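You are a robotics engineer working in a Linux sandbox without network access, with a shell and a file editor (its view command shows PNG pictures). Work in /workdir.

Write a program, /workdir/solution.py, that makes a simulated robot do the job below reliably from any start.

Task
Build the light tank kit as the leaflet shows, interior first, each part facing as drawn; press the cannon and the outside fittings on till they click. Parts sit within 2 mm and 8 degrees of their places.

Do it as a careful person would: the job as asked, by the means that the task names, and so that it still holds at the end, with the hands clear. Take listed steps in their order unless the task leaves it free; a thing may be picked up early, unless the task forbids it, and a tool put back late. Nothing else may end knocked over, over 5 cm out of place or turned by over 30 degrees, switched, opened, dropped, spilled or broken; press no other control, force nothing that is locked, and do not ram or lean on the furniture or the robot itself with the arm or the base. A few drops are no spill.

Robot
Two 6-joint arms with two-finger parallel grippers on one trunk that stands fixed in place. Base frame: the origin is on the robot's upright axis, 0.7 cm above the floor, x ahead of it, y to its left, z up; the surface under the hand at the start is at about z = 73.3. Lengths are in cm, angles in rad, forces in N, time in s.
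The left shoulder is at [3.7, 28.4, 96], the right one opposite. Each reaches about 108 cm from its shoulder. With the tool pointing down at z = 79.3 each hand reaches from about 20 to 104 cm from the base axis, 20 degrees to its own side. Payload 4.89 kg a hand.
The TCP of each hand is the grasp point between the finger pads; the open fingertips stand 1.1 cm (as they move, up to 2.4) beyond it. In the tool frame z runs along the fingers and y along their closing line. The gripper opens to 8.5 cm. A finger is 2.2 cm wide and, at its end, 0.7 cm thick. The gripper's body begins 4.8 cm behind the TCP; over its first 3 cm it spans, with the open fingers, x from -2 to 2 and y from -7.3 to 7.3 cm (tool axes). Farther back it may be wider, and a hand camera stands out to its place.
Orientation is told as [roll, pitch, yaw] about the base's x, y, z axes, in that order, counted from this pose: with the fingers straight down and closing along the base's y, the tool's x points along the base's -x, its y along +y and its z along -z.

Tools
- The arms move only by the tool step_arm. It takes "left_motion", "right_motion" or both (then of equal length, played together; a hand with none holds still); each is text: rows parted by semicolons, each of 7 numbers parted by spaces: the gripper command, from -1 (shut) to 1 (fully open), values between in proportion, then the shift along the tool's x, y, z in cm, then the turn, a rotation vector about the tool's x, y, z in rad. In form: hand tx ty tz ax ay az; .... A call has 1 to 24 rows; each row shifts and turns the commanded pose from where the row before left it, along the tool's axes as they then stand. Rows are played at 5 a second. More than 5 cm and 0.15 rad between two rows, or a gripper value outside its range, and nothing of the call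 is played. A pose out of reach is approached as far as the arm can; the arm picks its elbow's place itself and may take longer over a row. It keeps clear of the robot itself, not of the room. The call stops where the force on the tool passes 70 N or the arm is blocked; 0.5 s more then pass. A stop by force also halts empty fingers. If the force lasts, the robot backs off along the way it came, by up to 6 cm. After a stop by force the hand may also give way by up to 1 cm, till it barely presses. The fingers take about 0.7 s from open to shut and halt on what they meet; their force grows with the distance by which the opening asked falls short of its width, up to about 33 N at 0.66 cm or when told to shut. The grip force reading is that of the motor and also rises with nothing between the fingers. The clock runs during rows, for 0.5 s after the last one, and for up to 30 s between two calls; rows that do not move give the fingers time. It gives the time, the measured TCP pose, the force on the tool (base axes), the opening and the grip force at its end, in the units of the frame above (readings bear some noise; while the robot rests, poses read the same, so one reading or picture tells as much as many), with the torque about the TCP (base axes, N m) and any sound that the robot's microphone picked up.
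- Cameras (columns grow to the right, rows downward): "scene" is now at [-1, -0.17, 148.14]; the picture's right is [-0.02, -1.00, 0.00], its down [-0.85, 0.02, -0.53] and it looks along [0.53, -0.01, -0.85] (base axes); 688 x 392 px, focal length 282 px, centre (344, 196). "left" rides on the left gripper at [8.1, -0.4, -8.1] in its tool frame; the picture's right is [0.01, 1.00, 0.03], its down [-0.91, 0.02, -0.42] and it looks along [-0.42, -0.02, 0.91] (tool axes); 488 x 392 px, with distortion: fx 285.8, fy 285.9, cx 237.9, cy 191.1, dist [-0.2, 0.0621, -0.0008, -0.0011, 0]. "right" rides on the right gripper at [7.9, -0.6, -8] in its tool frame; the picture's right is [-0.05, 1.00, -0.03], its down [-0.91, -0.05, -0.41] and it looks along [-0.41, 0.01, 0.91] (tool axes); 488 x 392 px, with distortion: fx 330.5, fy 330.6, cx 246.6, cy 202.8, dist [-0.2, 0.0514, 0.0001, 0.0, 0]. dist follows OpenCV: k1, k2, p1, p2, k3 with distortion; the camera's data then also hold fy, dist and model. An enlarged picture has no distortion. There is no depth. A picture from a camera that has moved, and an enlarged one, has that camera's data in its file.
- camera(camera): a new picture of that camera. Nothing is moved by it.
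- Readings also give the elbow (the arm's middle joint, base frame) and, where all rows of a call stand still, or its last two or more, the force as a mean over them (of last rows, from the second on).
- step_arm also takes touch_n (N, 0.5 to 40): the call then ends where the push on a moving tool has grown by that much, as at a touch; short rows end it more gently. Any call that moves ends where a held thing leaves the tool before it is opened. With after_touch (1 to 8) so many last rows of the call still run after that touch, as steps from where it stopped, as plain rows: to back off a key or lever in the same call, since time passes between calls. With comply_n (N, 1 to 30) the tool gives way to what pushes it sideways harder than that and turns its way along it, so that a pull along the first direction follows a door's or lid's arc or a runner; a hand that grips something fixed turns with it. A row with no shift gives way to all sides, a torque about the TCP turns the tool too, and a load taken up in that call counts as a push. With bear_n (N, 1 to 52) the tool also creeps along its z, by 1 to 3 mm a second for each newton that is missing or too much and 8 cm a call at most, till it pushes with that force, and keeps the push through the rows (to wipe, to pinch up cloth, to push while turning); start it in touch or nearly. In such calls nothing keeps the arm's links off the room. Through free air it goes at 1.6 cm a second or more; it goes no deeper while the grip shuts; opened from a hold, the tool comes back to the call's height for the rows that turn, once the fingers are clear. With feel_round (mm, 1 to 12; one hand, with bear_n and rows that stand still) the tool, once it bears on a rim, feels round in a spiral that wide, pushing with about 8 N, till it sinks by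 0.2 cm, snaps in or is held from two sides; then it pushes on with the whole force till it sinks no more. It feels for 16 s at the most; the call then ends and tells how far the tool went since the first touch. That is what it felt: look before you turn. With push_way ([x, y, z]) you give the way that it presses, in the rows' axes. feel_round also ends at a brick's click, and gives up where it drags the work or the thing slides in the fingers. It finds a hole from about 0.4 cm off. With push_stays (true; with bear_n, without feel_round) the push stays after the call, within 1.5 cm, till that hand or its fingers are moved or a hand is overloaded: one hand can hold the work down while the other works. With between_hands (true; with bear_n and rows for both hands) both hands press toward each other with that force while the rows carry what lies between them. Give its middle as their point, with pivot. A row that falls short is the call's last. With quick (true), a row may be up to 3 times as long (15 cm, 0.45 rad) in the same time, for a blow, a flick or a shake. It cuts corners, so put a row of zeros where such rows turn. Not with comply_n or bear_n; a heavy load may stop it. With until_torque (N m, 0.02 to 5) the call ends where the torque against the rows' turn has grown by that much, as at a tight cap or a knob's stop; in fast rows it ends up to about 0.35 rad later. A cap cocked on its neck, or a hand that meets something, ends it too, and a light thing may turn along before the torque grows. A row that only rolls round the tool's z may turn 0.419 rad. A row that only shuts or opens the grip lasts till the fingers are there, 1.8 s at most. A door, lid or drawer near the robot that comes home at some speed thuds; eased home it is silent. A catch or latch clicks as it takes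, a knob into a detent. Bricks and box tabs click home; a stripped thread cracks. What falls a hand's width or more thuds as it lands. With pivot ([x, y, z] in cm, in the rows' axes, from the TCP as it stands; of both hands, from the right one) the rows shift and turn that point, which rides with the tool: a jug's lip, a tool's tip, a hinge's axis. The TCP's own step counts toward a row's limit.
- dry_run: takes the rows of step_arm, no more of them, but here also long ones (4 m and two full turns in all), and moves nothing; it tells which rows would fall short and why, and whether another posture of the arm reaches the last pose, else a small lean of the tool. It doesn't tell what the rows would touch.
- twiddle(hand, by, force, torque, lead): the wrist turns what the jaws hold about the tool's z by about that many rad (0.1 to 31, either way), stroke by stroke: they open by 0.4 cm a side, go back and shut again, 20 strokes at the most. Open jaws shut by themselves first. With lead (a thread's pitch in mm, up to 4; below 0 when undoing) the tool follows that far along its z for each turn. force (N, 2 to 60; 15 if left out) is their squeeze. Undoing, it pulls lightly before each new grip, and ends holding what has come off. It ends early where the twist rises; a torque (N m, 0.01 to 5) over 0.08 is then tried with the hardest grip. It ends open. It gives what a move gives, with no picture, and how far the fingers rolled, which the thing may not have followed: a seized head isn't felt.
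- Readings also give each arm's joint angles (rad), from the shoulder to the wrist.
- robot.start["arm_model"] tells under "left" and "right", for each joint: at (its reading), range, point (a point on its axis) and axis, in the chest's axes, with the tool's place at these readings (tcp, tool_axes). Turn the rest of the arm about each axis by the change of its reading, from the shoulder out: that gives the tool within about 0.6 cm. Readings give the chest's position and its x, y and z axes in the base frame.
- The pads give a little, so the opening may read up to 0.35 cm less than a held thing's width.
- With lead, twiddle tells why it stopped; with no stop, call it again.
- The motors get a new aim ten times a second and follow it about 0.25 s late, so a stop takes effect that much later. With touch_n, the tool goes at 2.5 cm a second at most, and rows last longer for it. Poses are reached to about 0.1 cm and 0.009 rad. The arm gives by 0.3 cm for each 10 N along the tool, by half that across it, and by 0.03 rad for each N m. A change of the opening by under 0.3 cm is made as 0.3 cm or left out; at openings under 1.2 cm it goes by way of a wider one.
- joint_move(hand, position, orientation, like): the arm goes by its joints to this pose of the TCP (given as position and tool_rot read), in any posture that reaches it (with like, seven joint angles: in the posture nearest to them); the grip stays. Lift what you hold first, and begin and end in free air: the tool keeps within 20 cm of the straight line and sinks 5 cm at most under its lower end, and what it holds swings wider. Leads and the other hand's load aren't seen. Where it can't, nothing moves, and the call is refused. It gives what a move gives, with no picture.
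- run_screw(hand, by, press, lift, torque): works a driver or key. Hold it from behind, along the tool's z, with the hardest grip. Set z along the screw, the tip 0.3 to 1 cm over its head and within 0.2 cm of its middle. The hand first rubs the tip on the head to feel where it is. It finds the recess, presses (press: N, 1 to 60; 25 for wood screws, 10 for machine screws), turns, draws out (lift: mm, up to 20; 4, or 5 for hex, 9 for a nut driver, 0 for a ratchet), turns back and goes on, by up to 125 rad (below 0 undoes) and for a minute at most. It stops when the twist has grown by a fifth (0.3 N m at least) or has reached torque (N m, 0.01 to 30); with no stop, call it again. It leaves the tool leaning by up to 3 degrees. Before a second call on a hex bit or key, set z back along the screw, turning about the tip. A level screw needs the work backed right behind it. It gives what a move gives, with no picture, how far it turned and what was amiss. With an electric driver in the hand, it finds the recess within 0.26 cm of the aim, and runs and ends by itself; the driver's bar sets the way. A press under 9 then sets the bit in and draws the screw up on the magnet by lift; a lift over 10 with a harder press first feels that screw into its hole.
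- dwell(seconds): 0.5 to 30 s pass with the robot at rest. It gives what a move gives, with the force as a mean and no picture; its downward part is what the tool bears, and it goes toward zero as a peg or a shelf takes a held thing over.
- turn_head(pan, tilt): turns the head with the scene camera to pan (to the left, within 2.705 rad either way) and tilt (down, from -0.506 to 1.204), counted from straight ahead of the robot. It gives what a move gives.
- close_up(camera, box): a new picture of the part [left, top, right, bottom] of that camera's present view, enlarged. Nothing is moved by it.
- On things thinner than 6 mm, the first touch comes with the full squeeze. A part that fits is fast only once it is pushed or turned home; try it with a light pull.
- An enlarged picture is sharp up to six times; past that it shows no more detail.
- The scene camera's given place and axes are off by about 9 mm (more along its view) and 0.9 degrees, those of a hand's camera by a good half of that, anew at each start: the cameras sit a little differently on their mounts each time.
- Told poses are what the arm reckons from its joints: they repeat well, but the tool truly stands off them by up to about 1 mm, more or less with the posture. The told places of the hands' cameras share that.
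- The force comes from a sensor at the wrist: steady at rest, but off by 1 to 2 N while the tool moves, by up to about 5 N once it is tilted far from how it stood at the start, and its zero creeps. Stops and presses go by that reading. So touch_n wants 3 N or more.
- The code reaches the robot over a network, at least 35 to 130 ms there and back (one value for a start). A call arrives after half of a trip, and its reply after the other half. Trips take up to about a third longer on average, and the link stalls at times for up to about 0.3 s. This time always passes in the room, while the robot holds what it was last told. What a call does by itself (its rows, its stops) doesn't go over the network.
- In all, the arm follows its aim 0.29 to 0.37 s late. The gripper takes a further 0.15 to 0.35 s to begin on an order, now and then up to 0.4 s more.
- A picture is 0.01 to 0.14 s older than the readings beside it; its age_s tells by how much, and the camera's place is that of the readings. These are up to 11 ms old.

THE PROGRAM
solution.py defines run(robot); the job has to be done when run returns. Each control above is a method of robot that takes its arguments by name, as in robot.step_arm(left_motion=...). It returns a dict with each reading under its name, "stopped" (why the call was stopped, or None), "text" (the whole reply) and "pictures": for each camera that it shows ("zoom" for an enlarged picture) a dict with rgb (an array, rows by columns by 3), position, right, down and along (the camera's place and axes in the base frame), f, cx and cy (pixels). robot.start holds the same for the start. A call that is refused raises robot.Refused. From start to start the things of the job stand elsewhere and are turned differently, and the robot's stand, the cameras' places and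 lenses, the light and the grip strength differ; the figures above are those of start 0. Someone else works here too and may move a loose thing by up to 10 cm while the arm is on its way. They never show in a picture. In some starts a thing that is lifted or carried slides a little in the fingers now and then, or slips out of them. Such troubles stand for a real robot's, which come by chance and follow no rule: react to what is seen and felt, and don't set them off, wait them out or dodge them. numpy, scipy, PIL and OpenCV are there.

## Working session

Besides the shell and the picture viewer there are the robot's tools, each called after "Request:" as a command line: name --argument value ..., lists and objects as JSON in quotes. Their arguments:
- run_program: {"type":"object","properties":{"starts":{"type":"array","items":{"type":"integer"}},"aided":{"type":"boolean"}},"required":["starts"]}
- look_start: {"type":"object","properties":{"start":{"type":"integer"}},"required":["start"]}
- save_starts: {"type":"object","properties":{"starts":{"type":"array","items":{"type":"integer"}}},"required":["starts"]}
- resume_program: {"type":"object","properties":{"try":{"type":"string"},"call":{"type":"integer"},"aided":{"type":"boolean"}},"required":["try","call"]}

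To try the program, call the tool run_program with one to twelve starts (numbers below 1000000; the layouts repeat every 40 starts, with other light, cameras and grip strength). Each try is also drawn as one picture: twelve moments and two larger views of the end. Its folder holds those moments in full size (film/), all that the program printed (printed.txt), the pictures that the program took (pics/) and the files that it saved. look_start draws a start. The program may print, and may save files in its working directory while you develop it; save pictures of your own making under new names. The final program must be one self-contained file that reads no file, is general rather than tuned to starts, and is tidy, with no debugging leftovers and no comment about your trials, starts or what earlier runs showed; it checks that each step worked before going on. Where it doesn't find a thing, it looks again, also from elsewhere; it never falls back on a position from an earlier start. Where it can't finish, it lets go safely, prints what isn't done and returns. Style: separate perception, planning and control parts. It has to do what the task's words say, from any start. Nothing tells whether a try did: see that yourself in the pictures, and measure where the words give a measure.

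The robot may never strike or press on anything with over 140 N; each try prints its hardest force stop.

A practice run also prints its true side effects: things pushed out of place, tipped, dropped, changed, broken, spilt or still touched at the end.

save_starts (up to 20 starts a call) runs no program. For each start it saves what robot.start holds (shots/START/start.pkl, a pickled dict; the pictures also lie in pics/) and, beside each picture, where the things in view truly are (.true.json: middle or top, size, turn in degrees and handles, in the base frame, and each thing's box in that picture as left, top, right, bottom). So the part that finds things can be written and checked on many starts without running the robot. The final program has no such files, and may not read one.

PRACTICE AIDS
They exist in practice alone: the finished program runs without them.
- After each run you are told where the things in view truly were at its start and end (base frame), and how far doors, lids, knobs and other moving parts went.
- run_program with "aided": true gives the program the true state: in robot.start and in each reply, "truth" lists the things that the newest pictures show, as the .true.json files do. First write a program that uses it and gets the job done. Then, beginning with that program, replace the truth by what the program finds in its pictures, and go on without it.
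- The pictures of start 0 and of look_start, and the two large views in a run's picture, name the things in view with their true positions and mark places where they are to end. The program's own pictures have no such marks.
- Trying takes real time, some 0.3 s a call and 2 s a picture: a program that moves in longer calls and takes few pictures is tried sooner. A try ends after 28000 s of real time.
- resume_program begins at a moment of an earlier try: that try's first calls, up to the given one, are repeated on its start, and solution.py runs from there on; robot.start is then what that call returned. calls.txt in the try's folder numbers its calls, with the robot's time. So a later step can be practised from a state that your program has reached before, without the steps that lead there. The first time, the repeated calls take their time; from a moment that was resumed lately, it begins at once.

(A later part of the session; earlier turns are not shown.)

```bash
cd /workdir/dev && wc -l src/*.py && cat src/l_job.py
```

```text
   296 src/a_geometry.py
    37 src/b_solids.py
   144 src/c_shapes.py
   176 src/d_kit.py
    91 src/e_robot.py
   193 src/f_fitting.py
   351 src/g_finding.py
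   119 src/gg_strays.py
   132 src/h_room.py
   239 src/i_motion.py
   304 src/j_grasping.py
   182 src/k_control.py
   408 src/l_job.py
  2672 total
# ======================================================================================
# The job
# ======================================================================================

class Builder:
    """Looks the work place over and builds the parts in, one after the other."""

    TRIES = 16      # for each part, moves to a better place included
    HARDEST = 54    # the hardest press, in N
    # The tries to get a part onto its pegs: how far aside it is held, and the push in N if it has to click.
    OFFERS = ((0 * X, 30), (0 * X, HARDEST), (0.16 * X, 30), (-0.16 * X, 30), (0.16 * Y, 30), (-0.16 * Y, 30))

    def __init__(self, robot):
        self.arms = {side: Arm(robot, side) for side in OUTWARD}
        self.eyes = Eyes(robot, self.arms)
        self.world, self.rests = None, {}
        self.setbacks = Setback, robot.Refused

    def build(self):
        self.get_bearings()
        self.take_stock()
        upset = False
        while part := self.world.next_part():
            part.tries += 1
            if part.tries > self.TRIES:
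                raise Setback(f'the {part.kind.name} could not be built in')
            try:
                if upset:
                    self.empty_hands()
                    self.take_stock()
                upset = False
                self.work_on(part)
            except self.setbacks as setback:
                print(f'{part.kind.name}: {setback}')
                upset = part.troubled = True
        self.withdraw()

    def get_bearings(self):
        for _ in range(3):
            try:
                self.survey()
                self.calibrate_cameras()
                return self.calibrate_fingers()
            except self.setbacks as setback:
                print(f'hull: {setback}')
        raise Setback('the hull could not be measured')

    def work_on(self, part):
        """Takes one step with a part. The tank is looked over after any trouble, and when it is finished."""
        self.find(part)
        if part.troubled:
            self.review()
        if part is self.world.next_part():
            self.move_once(part)
        if part.built_in and (part.troubled or not self.world.next_part()):
            self.review()

    def move_once(self, part):
        """Brings the part to its seat or to a better place, or clears a neighbour out of its way."""
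        if part.faced and sits(part.body, part, self.world) and (not part.kind.clicks or self.press_on(part)):
            return self.world.build_in(part)
        move = next_move(part, self.world, self.hindrances())
        if move and move.part is not part:
            self.find(move.part)
            move = part.body and next_move(part, self.world, self.hindrances())
        if not move:
            raise Setback('there is no way to take it')
        arm = self.take_turn(move.side)
        if isinstance(move, Drag):
            return self.drag(arm, move)
        self.pick_up(arm, move)
        if move.seats:
            self.seat(arm, move)
        else:
            self.set_down(arm, move)

    def empty_hands(self):
        for arm in self.arms.values():
            if arm.part:
                carry = CarryPlanner(arm.part, self.world, self.hindrances(), arm.side, arm.grasp).to_any_place()
                if not carry:
                    raise Setback(f'there is no place to put the {arm.part.kind.name} down')
                self.set_down(self.take_turn(arm.side), carry)

    def withdraw(self):
        self.empty_hands()
        self.send_arms(self.rests)

    # ---- Moving about ----

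    def other(self, side):
        return next(arm for arm in self.arms.values() if arm.side != side)

    def choose_rests(self, away_from):
        self.rests = {side: resting_pose(side, self.world, away_from) for side in self.arms}

    def hindrances(self):
        """For each arm, the other one at its rest."""
        idle = {side: self.other(side).side for side in self.arms}
        return {side: arm_bodies(idle[side], self.rests[idle[side]], WIDEST) for side in self.arms}

    def travel(self, arm, goal, opening=None):
        if opening and abs(opening - arm.asked_opening) > 0.01:
            arm.asked_opening = opening
        elif np.abs(apply(arm.tool, arm.outline) - apply(goal, arm.outline)).max() < 0.2:
            return
        tools = route(arm.side, arm.tool, goal, arm.outline, self.world, self.other(arm.side).bodies, bool(arm.part))
        if not tools:
            raise Setback(f'the {arm.side} arm has no clear way')
        arrived = arm.follow(tools)
        if arm.part:
            arm.check_grip()
        if not arrived:
            arm.rise(2.0)
            raise Setback(f'the {arm.side} arm was stopped on its way')
        if np.linalg.norm((arm.tool - goal)[:3, 3]) > 1.5:
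            self.world.snags.append(elbow_body(arm.side, goal))
            raise Setback(f'the {arm.side} arm has fallen short')

    def send_arms(self, goals):
        for arm in sorted(self.arms.values(), key=lambda arm: arm.tool[2, 3]):
            self.travel(arm, goals[arm.side])

    def take_turn(self, side):
        """Gives an arm the room to work."""
        idle = self.other(side)
        self.travel(idle, self.rests[idle.side])
        return self.arms[side]

    # ---- Looking ----

    def survey(self):
        """Finds the hull, the leaflet, the board and the table, roughly."""
        for arm in self.arms.values():
            arm.rise(max(HIGHEST - arm.tool[2, 3], 0.1))
        for spot in (None, (60, 0), (55, 30), (55, -30)):
            if spot:
                self.eyes.turn_head_to(np.array([*spot, TABLE_HEIGHT]))
            view = self.eyes.from_head()
            if hull := sight_hull(view):
                view.green = self.eyes.greens['scene'] = green_of(hull, [view])
                self.world = sight_room(view, hull)
                self.choose_rests(hull.middle)
                self.eyes.turn_head_to(hull.middle)
                return
        raise Setback('the hull is nowhere to be seen')

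    def clear_the_view(self):
        eye = self.eyes.lenses['scene']['position']
        self.send_arms({side: unhiding_pose(side, self.world, eye) for side in self.arms})

    def calibrate_cameras(self):
        """Learns the hull's pose, the kit's size and how the cameras sit, from views of the hull."""
        hull, views = self.world.tank, []
        for side in self.arms:
            arm = self.take_turn(side)
            for tool in calibration_viewpoints(side, self.world, self.hindrances()):
                self.travel(arm, tool)
                views.append((side, self.eyes.from_hand(arm, hull.middle, hull.shape.radius + 2)))
        self.clear_the_view()
        views.append(('scene', self.eyes.panorama(hull.points)))
        measures = measure_hull(views, hull)
        if not measures:
            raise Setback('its views do not agree')
        hull, size, self.eyes.errors = measures
        self.eyes.greens = {camera: green_of(hull, [view for name, view in views if name == camera])
                            for camera in self.eyes.errors}
        self.world = sight_room(self.eyes.from_head(), hull)
        self.world.parts = kit_parts(size)

    def calibrate_fingers(self, opening=4.5):
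        """Learns how far each hand's fingertips stand from its camera, by touching a fender."""
        for side in self.arms:
            tool = feeling_pose(side, self.world, self.hindrances(), opening)
            if tool is None:
                continue
            arm = self.take_turn(side)
            self.travel(arm, shift(3 * Z) @ tool, opening)
            if not still_there(self.world.tank, self.eyes.from_hand(arm, tool[:3, 3], 8.0), []):
                raise Setback('it has moved')
            if not arm.creep(shift(0.8 * Z) @ tool) or arm.creep(shift(-0.8 * Z) @ tool, stride=0.1, touch=4.0):
                raise Setback('it is not felt where it is seen')
            arm.rest_lightly()
            arm.tip_error = arm.tip_error @ shift(Z * (arm.tool - tool)[2, 3])
            arm.rise(3.0)

    def take_stock(self):
        """Looks with the head where the tank and all loose parts are."""
        world = self.world
        self.clear_the_view()
        view = self.eyes.panorama(work_area(world, 3.0))
        tank = sight_tank(view, world.tank, 14, FLAT).body
        if np.abs(tank.points - world.tank.points).max() > 0.4:
            world.tank = tank
        world.board = trimmed(world.board, view, world.things())
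        held = [arm.part for arm in self.arms.values()]
        parts = [part for part in world.parts if not part.built_in and part not in held]
        self.note(sight_parts([view], table_patches(view, world), parts, world))

    def note(self, sightings):
        """Takes sightings of parts over; a faint one doesn't oust what is known."""
        moved = [part for part, seen in sightings.items() if not part.body or seen.likeness > 0.4]
        for part in moved:
            part.body = sightings[part].body
        for part in self.world.parts:
            if part.body and part not in moved and any(overlap(part.body, other.body) for other in moved):
                part.body = None

    def look_closely(self, target, radius, looks):
        """Two views of a body and what lies round it, from a hand; the place is added to the looks."""
        tools = {side: arm.tool for side, arm in self.arms.items()}
        viewpoints = stereo_viewpoints(target, self.world, self.hindrances(), tools, looks)
        if not viewpoints:
            return []
        arm, views = self.take_turn(viewpoints[0]), []
        for tool in viewpoints[1]:
            self.travel(arm, tool, WIDEST)
            views.append(self.eyes.from_hand(arm, target.middle, radius))
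        looks.append((views[0].eye + views[1].eye) / 2)
        return views

    def inspect(self, part, target, radius, likely=True):
        """Looks for a part round a body, and measures its neighbours; tells whether it is there.

        A part that isn't plainly upright is looked at from another side too. Where it is likely
        to be, it is sought in any pose.
        """
        world, views = self.world, []
        self.choose_rests(target.middle)
        parts = [part] + [other for other in world.parts if other is not part and not other.built_in
                          and (not other.body or np.linalg.norm(other.body.middle - target.middle) < radius)]
        for _ in range(2):
            views += self.look_closely(target, radius, part.looks)
            patches = [Patch(view, target.middle, (radius, radius), PART_STEP) for view in views]
            sightings = sight_parts(views, patches, parts, world)
            seen = sightings.get(part, NOTHING)
            if seen.likeness > 0.45 and seen.body.upright or seen.likeness < 0.3 and not likely:
                break
        if views and seen.likeness < 0.45 and (likely or seen.body or world.tank.is_near(target.middle, 6)):
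            sightings[part] = best([seen, sight_stray(views, part, target.middle, radius, world)])
        part.body = None
        self.note({other: seen for other, seen in sightings.items() if seen.likeness > 0.3})
        if part.body and part.kind.rivets:
            part.body, part.faced = faced_by_rivets(part, views)
        return part.body is not None

    def find(self, part):
        """Measures where a part lies; if it isn't where it was, it is searched for."""
        def is_round(spot, likely):
            spot = np.r_[spot[:2], self.world.level]
            return self.inspect(part, Body(part.shape, shift(spot)), 11.0, likely) and is_there()

        def is_there():
            supposed = part.body
            if not self.inspect(part, supposed, part.shape.radius + 4.5):
                part.mirages.append(supposed.middle)
            return part.body is not None

        lost_at, part.lost_at = part.lost_at, None
        if part.body and is_there() or lost_at is not None and is_round(lost_at, True):
            return
        for _ in range(2):
            self.take_stock()
            if part.body and is_there():
                return
        if not any(is_round(spot, False) for spot in search_spots(self.world)):
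            raise Setback('it is nowhere to be seen')

    def review(self):
        """Looks the tank over; parts that have come off their pegs are to be built in anew."""
        world = self.world
        self.choose_rests(world.tank.middle)
        if views := self.look_closely(world.tank, world.tank.shape.radius, []):
            world.tank = fit(world.tank, views, world.loose(), slack=LEVEL)
            for part in dislodged(views, world):
                print(f'{part.kind.name}: it has left its place')
                world.loosen(part)

    # ---- Handling ----

    def last_look(self, arm, part):
        """Checks from a hand that is about to touch a part that it still lies as it did."""
        view = self.eyes.from_hand(arm, part.body.middle, part.shape.radius + 1)
        part.body = still_there(part.body, view, [self.world.board, *self.world.things(without=part)])
        if not part.body:
            raise Setback('it has moved')

    def drag(self, arm, drag):
        arm.set_fingers(0)
        self.travel(arm, shift(5 * Z) @ drag.tool)
        self.last_look(arm, drag.part)
        if arm.creep(shift(-Z) @ drag.tool, stride=0.3, touch=4.0):
            raise Setback('it is not felt where it is seen')
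        arm.wipe(drag.way)
        arm.rise(3.0)
        drag.part.body = drag.part.body.moved(shift(drag.way))

    def pick_up(self, arm, carry):
        part, grasp, world = carry.part, carry.grasp, self.world
        self.travel(arm, approach(part.body.pose @ grasp.hold, APPROACH), carry.opening)
        self.last_look(arm, part)
        tool = part.body.pose @ grasp.hold
        arm.creep(approach(tool, 3.5), tool)
        short = apply(inverse(tool), arm.tool[:3, 3]) * [1, 0, 1]
        if np.linalg.norm(short) < 0.25:
            arm.set_fingers(0)
        if abs(arm.opening - grasp.width) > 0.25:
            world.misgrips.append(tool)
            arm.set_fingers(carry.opening)
            raise Setback('the fingers did not get hold of it')
        arm.part, arm.grasp, arm.clicked = part, Grasp(grasp.hold @ shift(short), grasp.width), False
        part.body = None

    def set_down(self, arm, carry):
        part, tool = arm.part, carry.goal.pose @ arm.grasp.hold
        self.travel(arm, shift(4.5 * Z) @ tool)
        arm.creep(shift(-0.5 * Z) @ tool, stride=0.3, touch=4.0)
        arm.check_grip()
        arm.let_go()
        arm.set_fingers(arm.opening + 0.8)
        part.body = carry.goal
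        part.moves += 1

    def sight_load_and_tank(self, arm, point, reaches):
        """Measures in one picture how the part sits in the fingers and where the tank stands."""
        world = self.world
        arm.check_grip()
        view = self.eyes.from_hand(arm, point, 8.0)
        load = sight_load(view, arm.load, arm.tool, world.tank)
        arm.grasp = Grasp(inverse(load.pose) @ arm.tool, arm.grasp.width)
        tank = fit(world.tank, [view], [load], reaches, LEVEL)
        if sighting(tank, [view], [load]).likeness < 0.25:
            self.take_stock()
            raise Setback('the tank has moved')
        world.tank = tank

    def seat(self, arm, carry):
        """Sets the held part on its pegs, presses it home if it has to click, and checks it."""
        part, world = arm.part, self.world
        seat = inverse(world.tank.pose) @ carry.goal.pose
        hover = hover_offset(part.shape, seat, world.tank.shape)

        def tool_at(offset):
            return world.tank.pose @ shift(offset) @ seat @ arm.grasp.hold

        def height():
            return arm.tool[2, 3] - tool_at(0 * Z)[2, 3]

        def is_on_pegs():
            return arm.clicked or height() < max(0.35 if part.kind.clicks else 0.3, carry.fall + 0.2)

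        self.travel(arm, tool_at(Z * (world.tank.shape.high[2] - seat[2, 3] + 1.5)))
        self.sight_load_and_tank(arm, carry.goal.middle, (0.8, 0.4, 0.2, 0.08))
        for nudge, push in self.OFFERS:
            arm.creep(tool_at(hover * [1, 1, 0] + Z * max(height() - 1, hover[2])), tool_at(hover))
            self.sight_load_and_tank(arm, carry.goal.middle, (0.3, 0.15, 0.06))
            arm.creep(tool_at(hover + nudge), tool_at(nudge + 0.8 * Z), tool_at(nudge - 0.8 * Z), stride=0.15)
            arm.check_grip()
            if height() > 1.2:
                raise Setback('it meets something over its seat')
            if not is_on_pegs():
                arm.press_down(tool_at(nudge), push if part.kind.clicks else push / 3, depth=height() - 0.2)
                arm.check_grip()
            if is_on_pegs():
                break
            arm.rise(max(hover[2] - height(), 0.3))
        else:
            raise Setback('it does not go onto its pegs')
        if part.kind.clicks:
            arm.press_down(tool_at(nudge), self.HARDEST, depth=0.3)
        arm.let_go(roomy_opening(arm.tool, arm.opening + RELEASE, world.tank))
        arm.rise(6.0)
        seen = sight_seated(self.eyes.from_hand(arm, carry.goal.middle, 7.0), part, world)
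        part.body, part.troubled = world.seated(part), part.troubled or not seen
        perched = seen and is_perched(seen, part.body)
        if (arm.clicked or not perched and self.press_on(part)) if part.kind.clicks else sits(seen, part, world):
            world.build_in(part)
        else:
            part.body, part.troubled = seen or part.body, True

    def press_on(self, part):
        """Presses with shut fingers on top of a part that should be on its pegs; tells whether it clicks."""
        touches = touching_poses(part, part.body.pose[:3, 3], self.world, self.hindrances())
        if not touches:
            return False
        side, tool = touches[0]
        arm = self.take_turn(side)
        arm.clicked = False
        arm.set_fingers(0)
        self.travel(arm, shift(3 * Z) @ tool)
        if arm.creep(shift(Z) @ tool) and not arm.creep(shift(-0.8 * Z) @ tool, stride=0.15):
            if abs(arm.tool - tool)[2, 3] < 0.4:
                arm.press_down(tool, self.HARDEST, depth=0.5)
        arm.rise(4.0)
        return arm.clicked


def run(robot):
    builder = Builder(robot)
    try:
        builder.build()
    except builder.setbacks as reason:
        parts = builder.world.parts if builder.world else []
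        left = [part.kind.name for part in parts if not part.built_in] if parts else ['all']
        print(f'Stopped: {reason}. Parts not built in: {", ".join(left) or "none"}.')
        if builder.world:
            with suppress(*builder.setbacks):
                builder.withdraw()
```

```bash
cd /workdir/dev && cat build.py && cat lint.py
```

```text
import sys,glob,re
s=''.join(open(f).read() for f in sorted(glob.glob('/workdir/dev/src/*.py')))
if 'final' in sys.argv: s=''.join(l for l in s.splitlines(True) if not l.rstrip().endswith('# DEV'))
else: s+=open('/workdir/dev/tracing.py').read()+''.join(open(f).read() for f in sys.argv[1:])
compile(s,'solution.py','exec'); open('/workdir/solution.py','w').write(s); print(len(s.splitlines()),'lines')
import ast,re,collections,subprocess
import glob
s=''.join(open(f).read() for f in sorted(glob.glob('/workdir/dev/src/*.py')))
s=''.join(l for l in s.splitlines(True) if not l.rstrip().endswith('# DEV'))
t=ast.parse(s)
for i,l in enumerate(s.splitlines(),1):
    if len(l)>120: print('long',i,len(l),l.strip()[:60])
    if l!=l.rstrip(): print('trail',i)
    if re.search(r'\b(DEV|TODO|debug|truth)\b',l): print('word',i,l.strip()[:80])
use=collections.Counter()
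for n in ast.walk(t):
    if isinstance(n,ast.Name) and isinstance(n.ctx,ast.Load): use[n.id]+=1
    if isinstance(n,ast.Attribute) and isinstance(n.ctx,ast.Load): use[n.attr]+=1
for n in ast.walk(t):
    names=[]
    if isinstance(n,(ast.FunctionDef,ast.ClassDef)): names=[n.name]
    elif isinstance(n,(ast.Import,ast.ImportFrom)): names=[a.asname or a.name for a in n.names]
    elif isinstance(n,ast.Name) and isinstance(n.ctx,ast.Store): names=[n.id]
    elif isinstance(n,ast.Attribute) and isinstance(n.ctx,ast.Store): names=[n.attr]
    for x in names:
        if not use[x] and x not in('_','__init__','run'): print('unused',x,n.lineno)
for f in ast.walk(t):
    if isinstance(f,ast.FunctionDef):
        loads={n.id for n in ast.walk(f) if isinstance(n,ast.Name) and isinstance(n.ctx,ast.Load)}
        st={n.id for n in ast.walk(f) if isinstance(n,ast.Name) and isinstance(n.ctx,ast.Store)}|{a.arg for a in f.args.args}
        if st-loads-{'_','self'}: print('local',f.name,st-loads-{'_','self'})
import builtins
defined={n.id for n in ast.walk(t) if isinstance(n,ast.Name) and isinstance(n.ctx,ast.Store)}|{n.name for n in ast.walk(t) if isinstance(n,(ast.FunctionDef,ast.ClassDef,ast.ExceptHandler))}|{n.arg for n in ast.walk(t) if isinstance(n,ast.arg)}|{a.asname or a.name for n in ast.walk(t) if isinstance(n,(ast.Import,ast.ImportFrom)) for a in n.names}|set(dir(builtins))
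print('undefined',{n.id for n in ast.walk(t) if isinstance(n,ast.Name)}-defined, 'blank3',s.count('\n\n\n\n'), len(s.splitlines()))
```

```bash
cd /workdir/dev && cat src/a_geometry.py src/b_solids.py src/d_kit.py
```

```text
"""Builds the light tank kit with two arms.

Sections: geometry, shapes, perception, planning, control and the job itself.
Lengths are in cm and angles in rad; a pose is a 4 x 4 matrix in the base frame.
"""
import heapq
import itertools
import re
from collections import namedtuple
from contextlib import suppress
from dataclasses import dataclass, field, replace
from functools import cached_property, lru_cache

import cv2
import numpy as np
from scipy.ndimage import maximum_filter1d
from scipy.optimize import least_squares
from scipy.spatial import ConvexHull
from scipy.spatial.transform import Rotation

# ======================================================================================
# Geometry
# ======================================================================================

X, Y, Z = np.eye(3)


def unit(v):
    v = np.asarray(v, float)
    return v / np.maximum(np.linalg.norm(v, axis=-1, keepdims=True), 1e-12)


def turn(vector):
    """The rotation matrix of a rotation vector."""
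    return cv2.Rodrigues(np.asarray(vector, float))[0]


def turn_vector(rotation):
    return Rotation.from_matrix(rotation[:3, :3]).as_rotvec()


def turn_between(a, b):
    """The rotation vector of the shortest turn that takes direction a to direction b."""
    axis = np.cross(a, b)
    angle = np.arctan2(np.linalg.norm(axis), np.dot(a, b))
    if angle > np.pi - 1e-6:
        axis = np.cross(a, X if abs(a[0]) < 0.7 else Y)
    return unit(axis) * angle


def pose(rotation=None, place=(0, 0, 0)):
    result = np.eye(4)
    if rotation is not None:
        result[:3, :3] = rotation
    result[:3, 3] = place
    return result


def shift(vector):
    return pose(None, vector)


def inverse(frame):
    return pose(frame[:3, :3].T, -frame[:3, :3].T @ frame[:3, 3])


def apply(frame, points):
    return np.asarray(points) @ frame[:3, :3].T + frame[:3, 3]


def turned_about(point, vector):
    """The motion that turns by a rotation vector about a point."""
    rotation = turn(vector)
    return pose(rotation, point - rotation @ point)


def heading(direction):
    return np.arctan2(direction[1], direction[0])


def wrap(angle):
    return (angle + np.pi) % (2 * np.pi) - np.pi


def beads(a, b, spacing):
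    """Evenly spread points from a to b, no farther apart than the spacing."""
    return np.linspace(a, b, int(np.linalg.norm(np.subtract(b, a)) / spacing) + 2)


def thinned(points, spacing):
    return points[np.unique(np.round(points / spacing), axis=0, return_index=True)[1]]


def grid(xs, ys):
    """All pairs of two ranges, as a (len(xs), len(ys), 2) array."""
    return np.stack(np.meshgrid(xs, ys, indexing='ij'), -1)


class Solid:
    """A convex piece in one paint: the hull of some points. Smooth ones show only sharp creases."""

    def __init__(self, paint, points, smooth=False):
        self.paint, self.smooth = paint, smooth
        self.points = np.asarray(points, float)

    def moved(self, frame):
        return Solid(self.paint, apply(frame, self.points), self.smooth)

    def at(self, x=0.0, y=0.0, z=0.0):
        return self.moved(shift([x, y, z]))

    def facets(self):
        """Face planes, and edges as (point, point, face, face)."""
        hull = ConvexHull(self.points)
        same = np.abs(hull.equations[:, None] - hull.equations[None]).max(2) < 1e-5
        firsts, face = np.unique(same.argmax(1), return_inverse=True)
        edges = [(corners[k - 1], corners[k - 2], face[i], face[j])
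                 for i, corners in enumerate(hull.simplices)
                 for k, j in enumerate(hull.neighbors[i]) if face[i] < face[j]]
        return hull.equations[firsts], np.array(edges)


class Shape:
    """A rigid thing made of convex solids."""

    CREASE, SHARP_CREASE = np.cos(np.radians([25, 62]))

    def __init__(self, solids):
        self.solids, self.paints = solids, [solid.paint for solid in solids]
        self.planes, edges, normals, limits, count = [], [], [], [], 0
        for solid in solids:
            planes, solid_edges = solid.facets()
            self.planes.append(planes)
            edges.append(solid_edges[:, :2] + count)
            normals.append(planes[solid_edges[:, 2:], :3])
            limits += [self.SHARP_CREASE if solid.smooth else self.CREASE] * len(solid_edges)
            count += len(solid.points)
        self.points = np.vstack([solid.points for solid in solids])
        self.edges = np.vstack(edges)
        self.edge_normals = np.vstack(normals)
        self.creased = (self.edge_normals[:, 0] * self.edge_normals[:, 1]).sum(1) < limits
        self.bounds = np.array([[solid.points.min(0), solid.points.max(0)] for solid in solids])
        self.low, self.high = self.points.min(0), self.points.max(0)
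        self.middle = (self.low + self.high) / 2
        self.radius = np.linalg.norm(self.high - self.low) / 2

    def scaled(self, factor):
        return Shape([Solid(s.paint, s.points * factor, s.smooth) for s in self.solids])

    @cached_property
    def firm(self):
        """The shape without its thin trimmings."""
        return Shape([solid for solid in self.solids if np.ptp(solid.points, axis=0).min() > 0.545])

    @cached_property
    def skeleton(self):
        """Points along its edges, a few millimetres apart."""
        return thinned(np.vstack([beads(a, b, 0.3) for a, b in self.points[self.edges]]), 0.4)

    @cached_property
    def underneath(self):
        """Points in the free room under whatever juts out from it."""
        points = thinned(np.vstack([self.skeleton - Z * drop for drop in np.arange(0, self.high[2], 0.4)]), 0.4)
        points = points[points[:, 2] > 0]
        return points[self.distance(points, 0.6) > 0.5]

    @cached_property
    def centre_of_mass(self):
        volumes = [ConvexHull(solid.points).volume for solid in self.solids]
        return np.average(self.bounds.mean(1), axis=0, weights=volumes)

    def cast(self, eye, rays):
        """For unit rays from the eye: distance to the first hit, its solid (or -1) and normal."""
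        distance = np.full(len(rays), np.inf)
        solid = np.full(len(rays), -1)
        normal = np.zeros((len(rays), 3))
        middles = self.bounds.mean(1) - eye
        radii = np.linalg.norm(self.bounds[:, 1] - self.bounds[:, 0], axis=1) / 2
        near = (middles @ rays.T) ** 2 > ((middles ** 2).sum(1) - radii ** 2)[:, None]
        for index in np.flatnonzero(near.any(1)):
            planes, which = self.planes[index], np.flatnonzero(near[index])
            slope = planes[:, :3] @ rays[which].T + 1e-12
            along = -(planes[:, :3] @ eye + planes[:, 3])[:, None] / slope
            entries = np.where(slope < 0, along, -np.inf)
            enter = entries.max(0)
            leave = np.where(slope > 0, along, np.inf).min(0)
            hit = (enter < leave) & (enter > 0) & (enter < distance[which])
            which = which[hit]
            distance[which], solid[which] = enter[hit], index
            normal[which] = planes[entries[:, hit].argmax(0), :3]
        return distance, solid, normal

    def distance(self, points, limit):
        """How far the points are from the shape at least, up to a limit; below 0 inside it."""
        result = np.full(len(points), float(limit))
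        near = (points.max(0) > self.bounds[:, 0] - limit) & (points.min(0) < self.bounds[:, 1] + limit)
        for index in np.flatnonzero(near.all(1)):
            from_box = np.linalg.norm(points - np.clip(points, *self.bounds[index]), axis=1)
            planes, which = self.planes[index], from_box < limit
            outside = (points[which] @ planes[:, :3].T + planes[:, 3]).max(1)
            outside = np.where(outside > 0, np.maximum(outside, from_box[which]), outside)
            result[which] = np.minimum(result[which], outside)
        return result

    def outline(self, eye, spacing, aside, wanted=None):
        """Points on the edges that show from the eye, their directions and how plainly they show.

        An edge shows if the surfaces a little aside of it differ in paint, slope or depth;
        crowded edges count for less.
        """
        start, end = self.points[self.edges[:, 0]], self.points[self.edges[:, 1]]
        facing = np.einsum('efk,ek->ef', self.edge_normals, eye - start) > 0
        shown = np.flatnonzero((facing[:, 0] != facing[:, 1]) | (self.creased & facing.all(1)))
        start, span = start[shown], (end - start)[shown]
        length = np.linalg.norm(np.cross(span, unit(start - eye)), axis=1)
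        ends = np.cumsum(length)
        stops = np.arange(spacing / 2, ends[-1], spacing)
        edge = np.searchsorted(ends, stops)
        share = 1 - (ends[edge] - stops) / length[edge]
        points, tangents = start[edge] + share[:, None] * span[edge], unit(span[edge])
        if wanted:
            chosen = wanted(points)
            points, tangents = points[chosen], tangents[chosen]
        across = unit(np.cross(tangents, points - eye)) * aside
        rays = unit(np.vstack([points, points + across, points - across]) - eye)
        depth, solid, normal = (a.reshape(3, len(points), *a.shape[1:]) for a in self.cast(eye, rays))
        depth = np.minimum(depth, 1e4)
        paint = np.array([self.paints.index(p) for p in self.paints] + [-1])[solid]
        plain = np.select([paint[1] != paint[2], (normal[1] * normal[2]).sum(1) < self.CREASE,
                           np.abs(depth[1] - depth[2]) > 0.3 + 8 * aside], [1.0, 0.6, 0.3], 0.0)
        keep = (plain > 0) & (depth[0] > np.linalg.norm(points - eye, axis=1) - 0.03)
        keep &= solid[1:].max(0) >= 0
        _, cell, crowd = np.unique(np.floor(points[keep]) @ [1, 100, 10000], return_inverse=True, return_counts=True)
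        return points[keep], tangents[keep], plain[keep] / np.maximum(crowd[cell] * min(spacing, 1) / 2, 1)


@dataclass(eq=False)
class Body:
    """A shape at a pose."""
    shape: Shape
    pose: np.ndarray

    @cached_property
    def middle(self):
        return apply(self.pose, self.shape.middle)

    @cached_property
    def points(self):
        return apply(self.pose, self.shape.points)

    @cached_property
    def skeleton(self):
        return apply(self.pose, self.shape.skeleton)

    @property
    def bottom(self):
        return self.points[:, 2].min()

    @property
    def top(self):
        return self.points[:, 2].max()

    @property
    def upright(self):
        return self.pose[2, 2] > 0.8

    def moved(self, motion):
        return Body(self.shape, motion @ self.pose)

    def cast(self, eye, rays):
        return self.shape.cast(apply(inverse(self.pose), eye), rays @ self.pose[:3, :3])

    def hides(self, eye, points):
        """Which of the points it hides from the eye."""
        reach = np.linalg.norm(points - eye, axis=1)
        return self.cast(eye, unit(points - eye))[0] < reach - 0.05

    def distance(self, points, limit):
        return self.shape.distance(apply(inverse(self.pose), points), limit)

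    def is_near(self, points, limit):
        """Whether each point lies within a limit of the body's bounding box."""
        local = (points - self.pose[:3, 3]) @ self.pose[:3, :3]
        return ((local > self.shape.low - limit) & (local < self.shape.high + limit)).all(-1)


def gap(points, obstacles, limit, radii=0.0):
    """The least distance, up to a limit, between balls at the points and the obstacles."""
    least, radii = limit, np.broadcast_to(radii, len(points))
    for body in obstacles:
        near = body.is_near(points, limit + radii[:, None])
        if near.any():
            least = min(least, (body.distance(points[near], limit + radii.max()) - radii[near]).min())
    return least


# ======================================================================================
# Shapes: the kit at its nominal size (x forward, z up, a part's foot at z = 0)
# ======================================================================================

SIDES = (-1, 1)


def block(paint, x, y, z):
    """A box; each extent is a (low, high) pair or a half width."""
    spans = [(-e, e) if np.isscalar(e) else e for e in (x, y, z)]
    return Solid(paint, list(itertools.product(*spans)))


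def cushion(paint, x, y, z, radius):
    """A box with rounded edges."""
    corners = block(paint, x, y, z).points
    outward = np.sign(corners - corners.mean(0))
    octant = unit([d for d in itertools.product(range(4), repeat=3) if sum(d) == 3])
    return Solid(paint, (corners[:, None] + radius * outward[:, None] * (octant - 1)).reshape(-1, 3), True)


def lathe(paint, profile, axis=Z, facets=24):
    """A body of revolution from (radius, place along the axis) pairs."""
    angles = np.arange(facets) * 2 * np.pi / facets
    points = [(r * np.cos(a), r * np.sin(a), h) for r, h in profile for a in angles]
    return Solid(paint, points, True).moved(pose(turn(turn_between(Z, axis))))


def rod(paint, radius, low, high, axis=Z, facets=24):
    return lathe(paint, [(radius, low), (radius, high)], axis, facets)


def wedge(paint, section, y):
    """A section in x and z, drawn out along y."""
    return Solid(paint, [(a, b, c) for a, c in section for b in ((-y, y) if np.isscalar(y) else y)])


# How each paint looks from above, against the kit's green, as logarithms of red over green,
# blue over green and brightness.
PAINTS = {'green': (0, 0, 0), 'black': (0.05, 0.25, -0.55), 'blue': (-0.18, 0.52, 0.03),
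          'brass': (0.37, -0.85, 0), 'glass': (0.05, 0.25, 0.5), 'grey': (0.04, 0.32, 0.27),
          'iron': (0.14, 0.26, -0.5), 'leather': (0.35, 0.16, -0.25), 'lining': (0.1, 0.2, 0.25),
          'primer': (0.51, 0.2, -0.3), 'red': (0.76, 0.17, -0.33), 'rust': (0.45, 0.05, -0.25),
          'steel': (0.07, 0.3, 0.1), 'tan': (0.2, -0.07, 0.35), 'track': (0.07, 0.15, -0.8),
          'orange': (0.47, -0.38, 0), 'paper': (0.05, 0.33, 0.9)}


@dataclass(frozen=True)
class Kind:
    """A kind of part. Its seats are places in the hull's frame, where it faces as the hull does."""
    name: str
    solids: callable
    seats: tuple
    symmetry: int = 1     # in how many turns about its upright axis it looks the same
    clicks_onto: str = ''
    rivets: tuple = ()    # the first and last rivet's x, where only they show which way it faces

    @property
    def clicks(self):
        return bool(self.clicks_onto)

    @property
    def interior(self):
        return self.seats[0][2] == FLOOR


# The heights of the hull's floor and rim, of the decks' top and of the turret's roof.
FLOOR, RIM, DECKS, ROOF = 1.65, 4.4, 6.2, 8.9
# In the leaflet's order of steps.
KINDS = (Kind('gearbox', gearbox_solids, ((8.7, 0, FLOOR),), symmetry=2),
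         Kind('seat', seat_solids, ((5.5, 0, FLOOR),)),
         Kind('shell bin', shell_bin_solids, ((1.5, 0, FLOOR),), symmetry=2),
         Kind('engine', engine_solids, ((-3.7, 0, FLOOR),), symmetry=2),
         Kind('radiator', radiator_solids, ((-7.3, 0, FLOOR),), symmetry=2),
         Kind('fuel cell', fuel_cell_solids, ((-9.3, 0, FLOOR),), symmetry=2),
         Kind('nose deck', nose_deck_solids, ((8.3, 0, RIM),)),
         Kind('turret deck', turret_deck_solids, ((2.4, 0, RIM),), rivets=(-2.1, 1.7)),
         Kind('exhaust deck', exhaust_deck_solids, ((-8.55, 0, RIM),)),
         Kind('grille deck', grille_deck_solids, ((-3.2, 0, RIM),), rivets=(-1.8, 1.4)),
         Kind('turret', turret_solids, ((2.5, 0, DECKS),)),
         Kind('cannon', cannon_solids, ((6.5, 0, DECKS + 0.6),), clicks_onto='turret'),
         Kind('searchlight', searchlight_solids, ((3.65, -1.7, ROOF),), clicks_onto='turret'),
         Kind('cupola', cupola_solids, ((1.3, 0.9, ROOF),), symmetry=8, clicks_onto='turret'),
         Kind('hatch', hatch_solids, ((8.8, 2.9, DECKS),), symmetry=12, clicks_onto='nose deck'),
         Kind('crate', crate_solids, ((2.4, 5.8, RIM), (2.4, -5.8, RIM)), symmetry=2, clicks_onto='hull'),
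         Kind('drum', drum_solids, ((-8.0, 5.8, RIM), (-8.0, -5.8, RIM)), symmetry=2, clicks_onto='hull'))


@dataclass(eq=False)
class Part:
    kind: Kind
    shape: Shape
    size: float           # over its nominal size
    seat: np.ndarray      # its pose in the hull's frame once it is built in
    body: Body = None     # where it lies loose, if that is known
    faced: bool = True    # whether it is known which way it faces
    tries: int = 0
    troubled: bool = False
    moves: int = 0        # how often it has been set down somewhere else
    lost_at: np.ndarray = None                     # where it left the fingers, till it is seen again
    looks: list = field(default_factory=list)      # from where it has been looked at
    mirages: list = field(default_factory=list)    # where it seemed to be, but wasn't
    fitted: list = field(default_factory=list)     # the tank's solids that come off with it

    @property
    def built_in(self):
        return bool(self.fitted)


def kit_parts(size):
    shapes = {kind: Shape(kind.solids()).scaled(size) for kind in KINDS}
    return [Part(kind, shapes[kind], size, shift(np.multiply(seat, size))) for kind in KINDS for seat in kind.seats]


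BOARD_THICKNESS = 0.85


@dataclass(eq=False)
class World:
    """What is known of the work place. The table's x points away from the robot."""
    table: Body
    board: Body
    leaflet: Body
    tank: Body            # the hull with all that is built in so far
    parts: list = field(default_factory=list)
    misgrips: list = field(default_factory=list)    # tool poses at which a grasp has failed
    snags: list = field(default_factory=list)       # bodies in places that an elbow could not get to

    @property
    def level(self):
        """The height of the board's top."""
        return self.board.pose[2, 3]

    def loose(self, without=None):
        return [part.body for part in self.parts if part.body and part is not without]

    def things(self, without=None):
        return [self.tank, self.leaflet, *self.loose(without)]

    def fixtures(self):
        return [surroundings(self.table), TRUNK, NECK]

    def obstacles(self, without=None):
        return [self.table, self.board, *self.fixtures(), *self.snags, *self.things(without)]

    def ground(self, points):
        """The height of the board or the table under each of the points."""
        flat = np.column_stack([points[:, :2], np.full(len(points), self.level - 0.1)])
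        return np.where(self.board.distance(flat, 0.1) < 0, self.level, self.table.pose[2, 3])

    def seated(self, part):
        return Body(part.shape, self.tank.pose @ part.seat)

    def seatings(self, part):
        """A part at its seat, in each of the turns in which it looks the same."""
        spins = np.arange(part.kind.symmetry) * 2 * np.pi / part.kind.symmetry
        return [Body(part.shape, self.tank.pose @ part.seat @ pose(turn(Z * spin))) for spin in spins]

    def next_part(self):
        return next((part for part in self.parts if not part.built_in), None)

    def build_in(self, part):
        """Makes a part one with the tank, and with the part that it has clicked onto."""
        part.body = None
        part.fitted = [solid.moved(part.seat) for solid in part.shape.solids if solid.points[:, 2].max() > 0.01]
        self.tank = Body(Shape(self.tank.shape.solids + part.fitted), self.tank.pose)
        for carrier in self.parts:
            if carrier.kind.name == part.kind.clicks_onto:
                carrier.fitted += part.fitted
                carrier.shape = Shape([solid.moved(inverse(carrier.seat)) for solid in carrier.fitted])

    def loosen(self, part):
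        self.tank = Body(Shape([solid for solid in self.tank.shape.solids if solid not in part.fitted]), self.tank.pose)
        part.body, part.fitted = self.seated(part), []


@lru_cache
def surroundings(table):
    """What stands round the table: walls behind and to the right, a side table and a strip lamp."""
    (front, right, _), (back, left, _) = table.shape.low, table.shape.high
    return Body(Shape([block('grey', (back, back + 50), 200, (-80, 150)),
                       block('grey', 200, (right - 50, right), (-80, 150)),
                       block('grey', (front + 10, back), (left + 1, left + 80), (-80, 20)),
                       block('grey', (front + 15, back), (right, left), (72, 150))]), table.pose)


def resting_turns(shape, symmetry):
    """The rotations in which a shape is likely to lie, upright first."""
    faces = ConvexHull(shape.points - shape.centre_of_mass).equations
    downs = (Y, Z) if symmetry > 2 else (Y, X, Z) if symmetry == 2 else (Y, -Y, X, -X, Z)
    result = [np.eye(3)]
    for down in downs:
        near = faces[faces[:, :3] @ down > 0.9]
        if len(near) and -near[:, 3].max() < 1.35 * shape.centre_of_mass[2] + 0.3:
            result.append(turn(turn_between(near[near[:, 3].argmax(), :3], -Z)))
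    return result


@lru_cache
def stable_turns(shape):
    """The rotations in which a shape can be set down: upright, then the steadiest first."""
    points = shape.points - shape.centre_of_mass
    faces, margins = ConvexHull(points).equations, {}
    for index, face in enumerate(faces):
        footprint = points[points @ face[:3] + face[3] > -0.02] @ turn(turn_between(face[:3], -Z))[:2].T
        margins[index] = ConvexHull(footprint, qhull_options='QJ').equations[:, 2].max() / face[3]
    downs = [-Z]
    for index in sorted(margins, key=margins.get, reverse=True):
        if margins[index] > 0.065 and (np.array(downs) @ faces[index, :3]).max() < 0.6:
            downs.append(faces[index, :3])
    return [turn(turn_between(down, -Z)) for down in downs]
```

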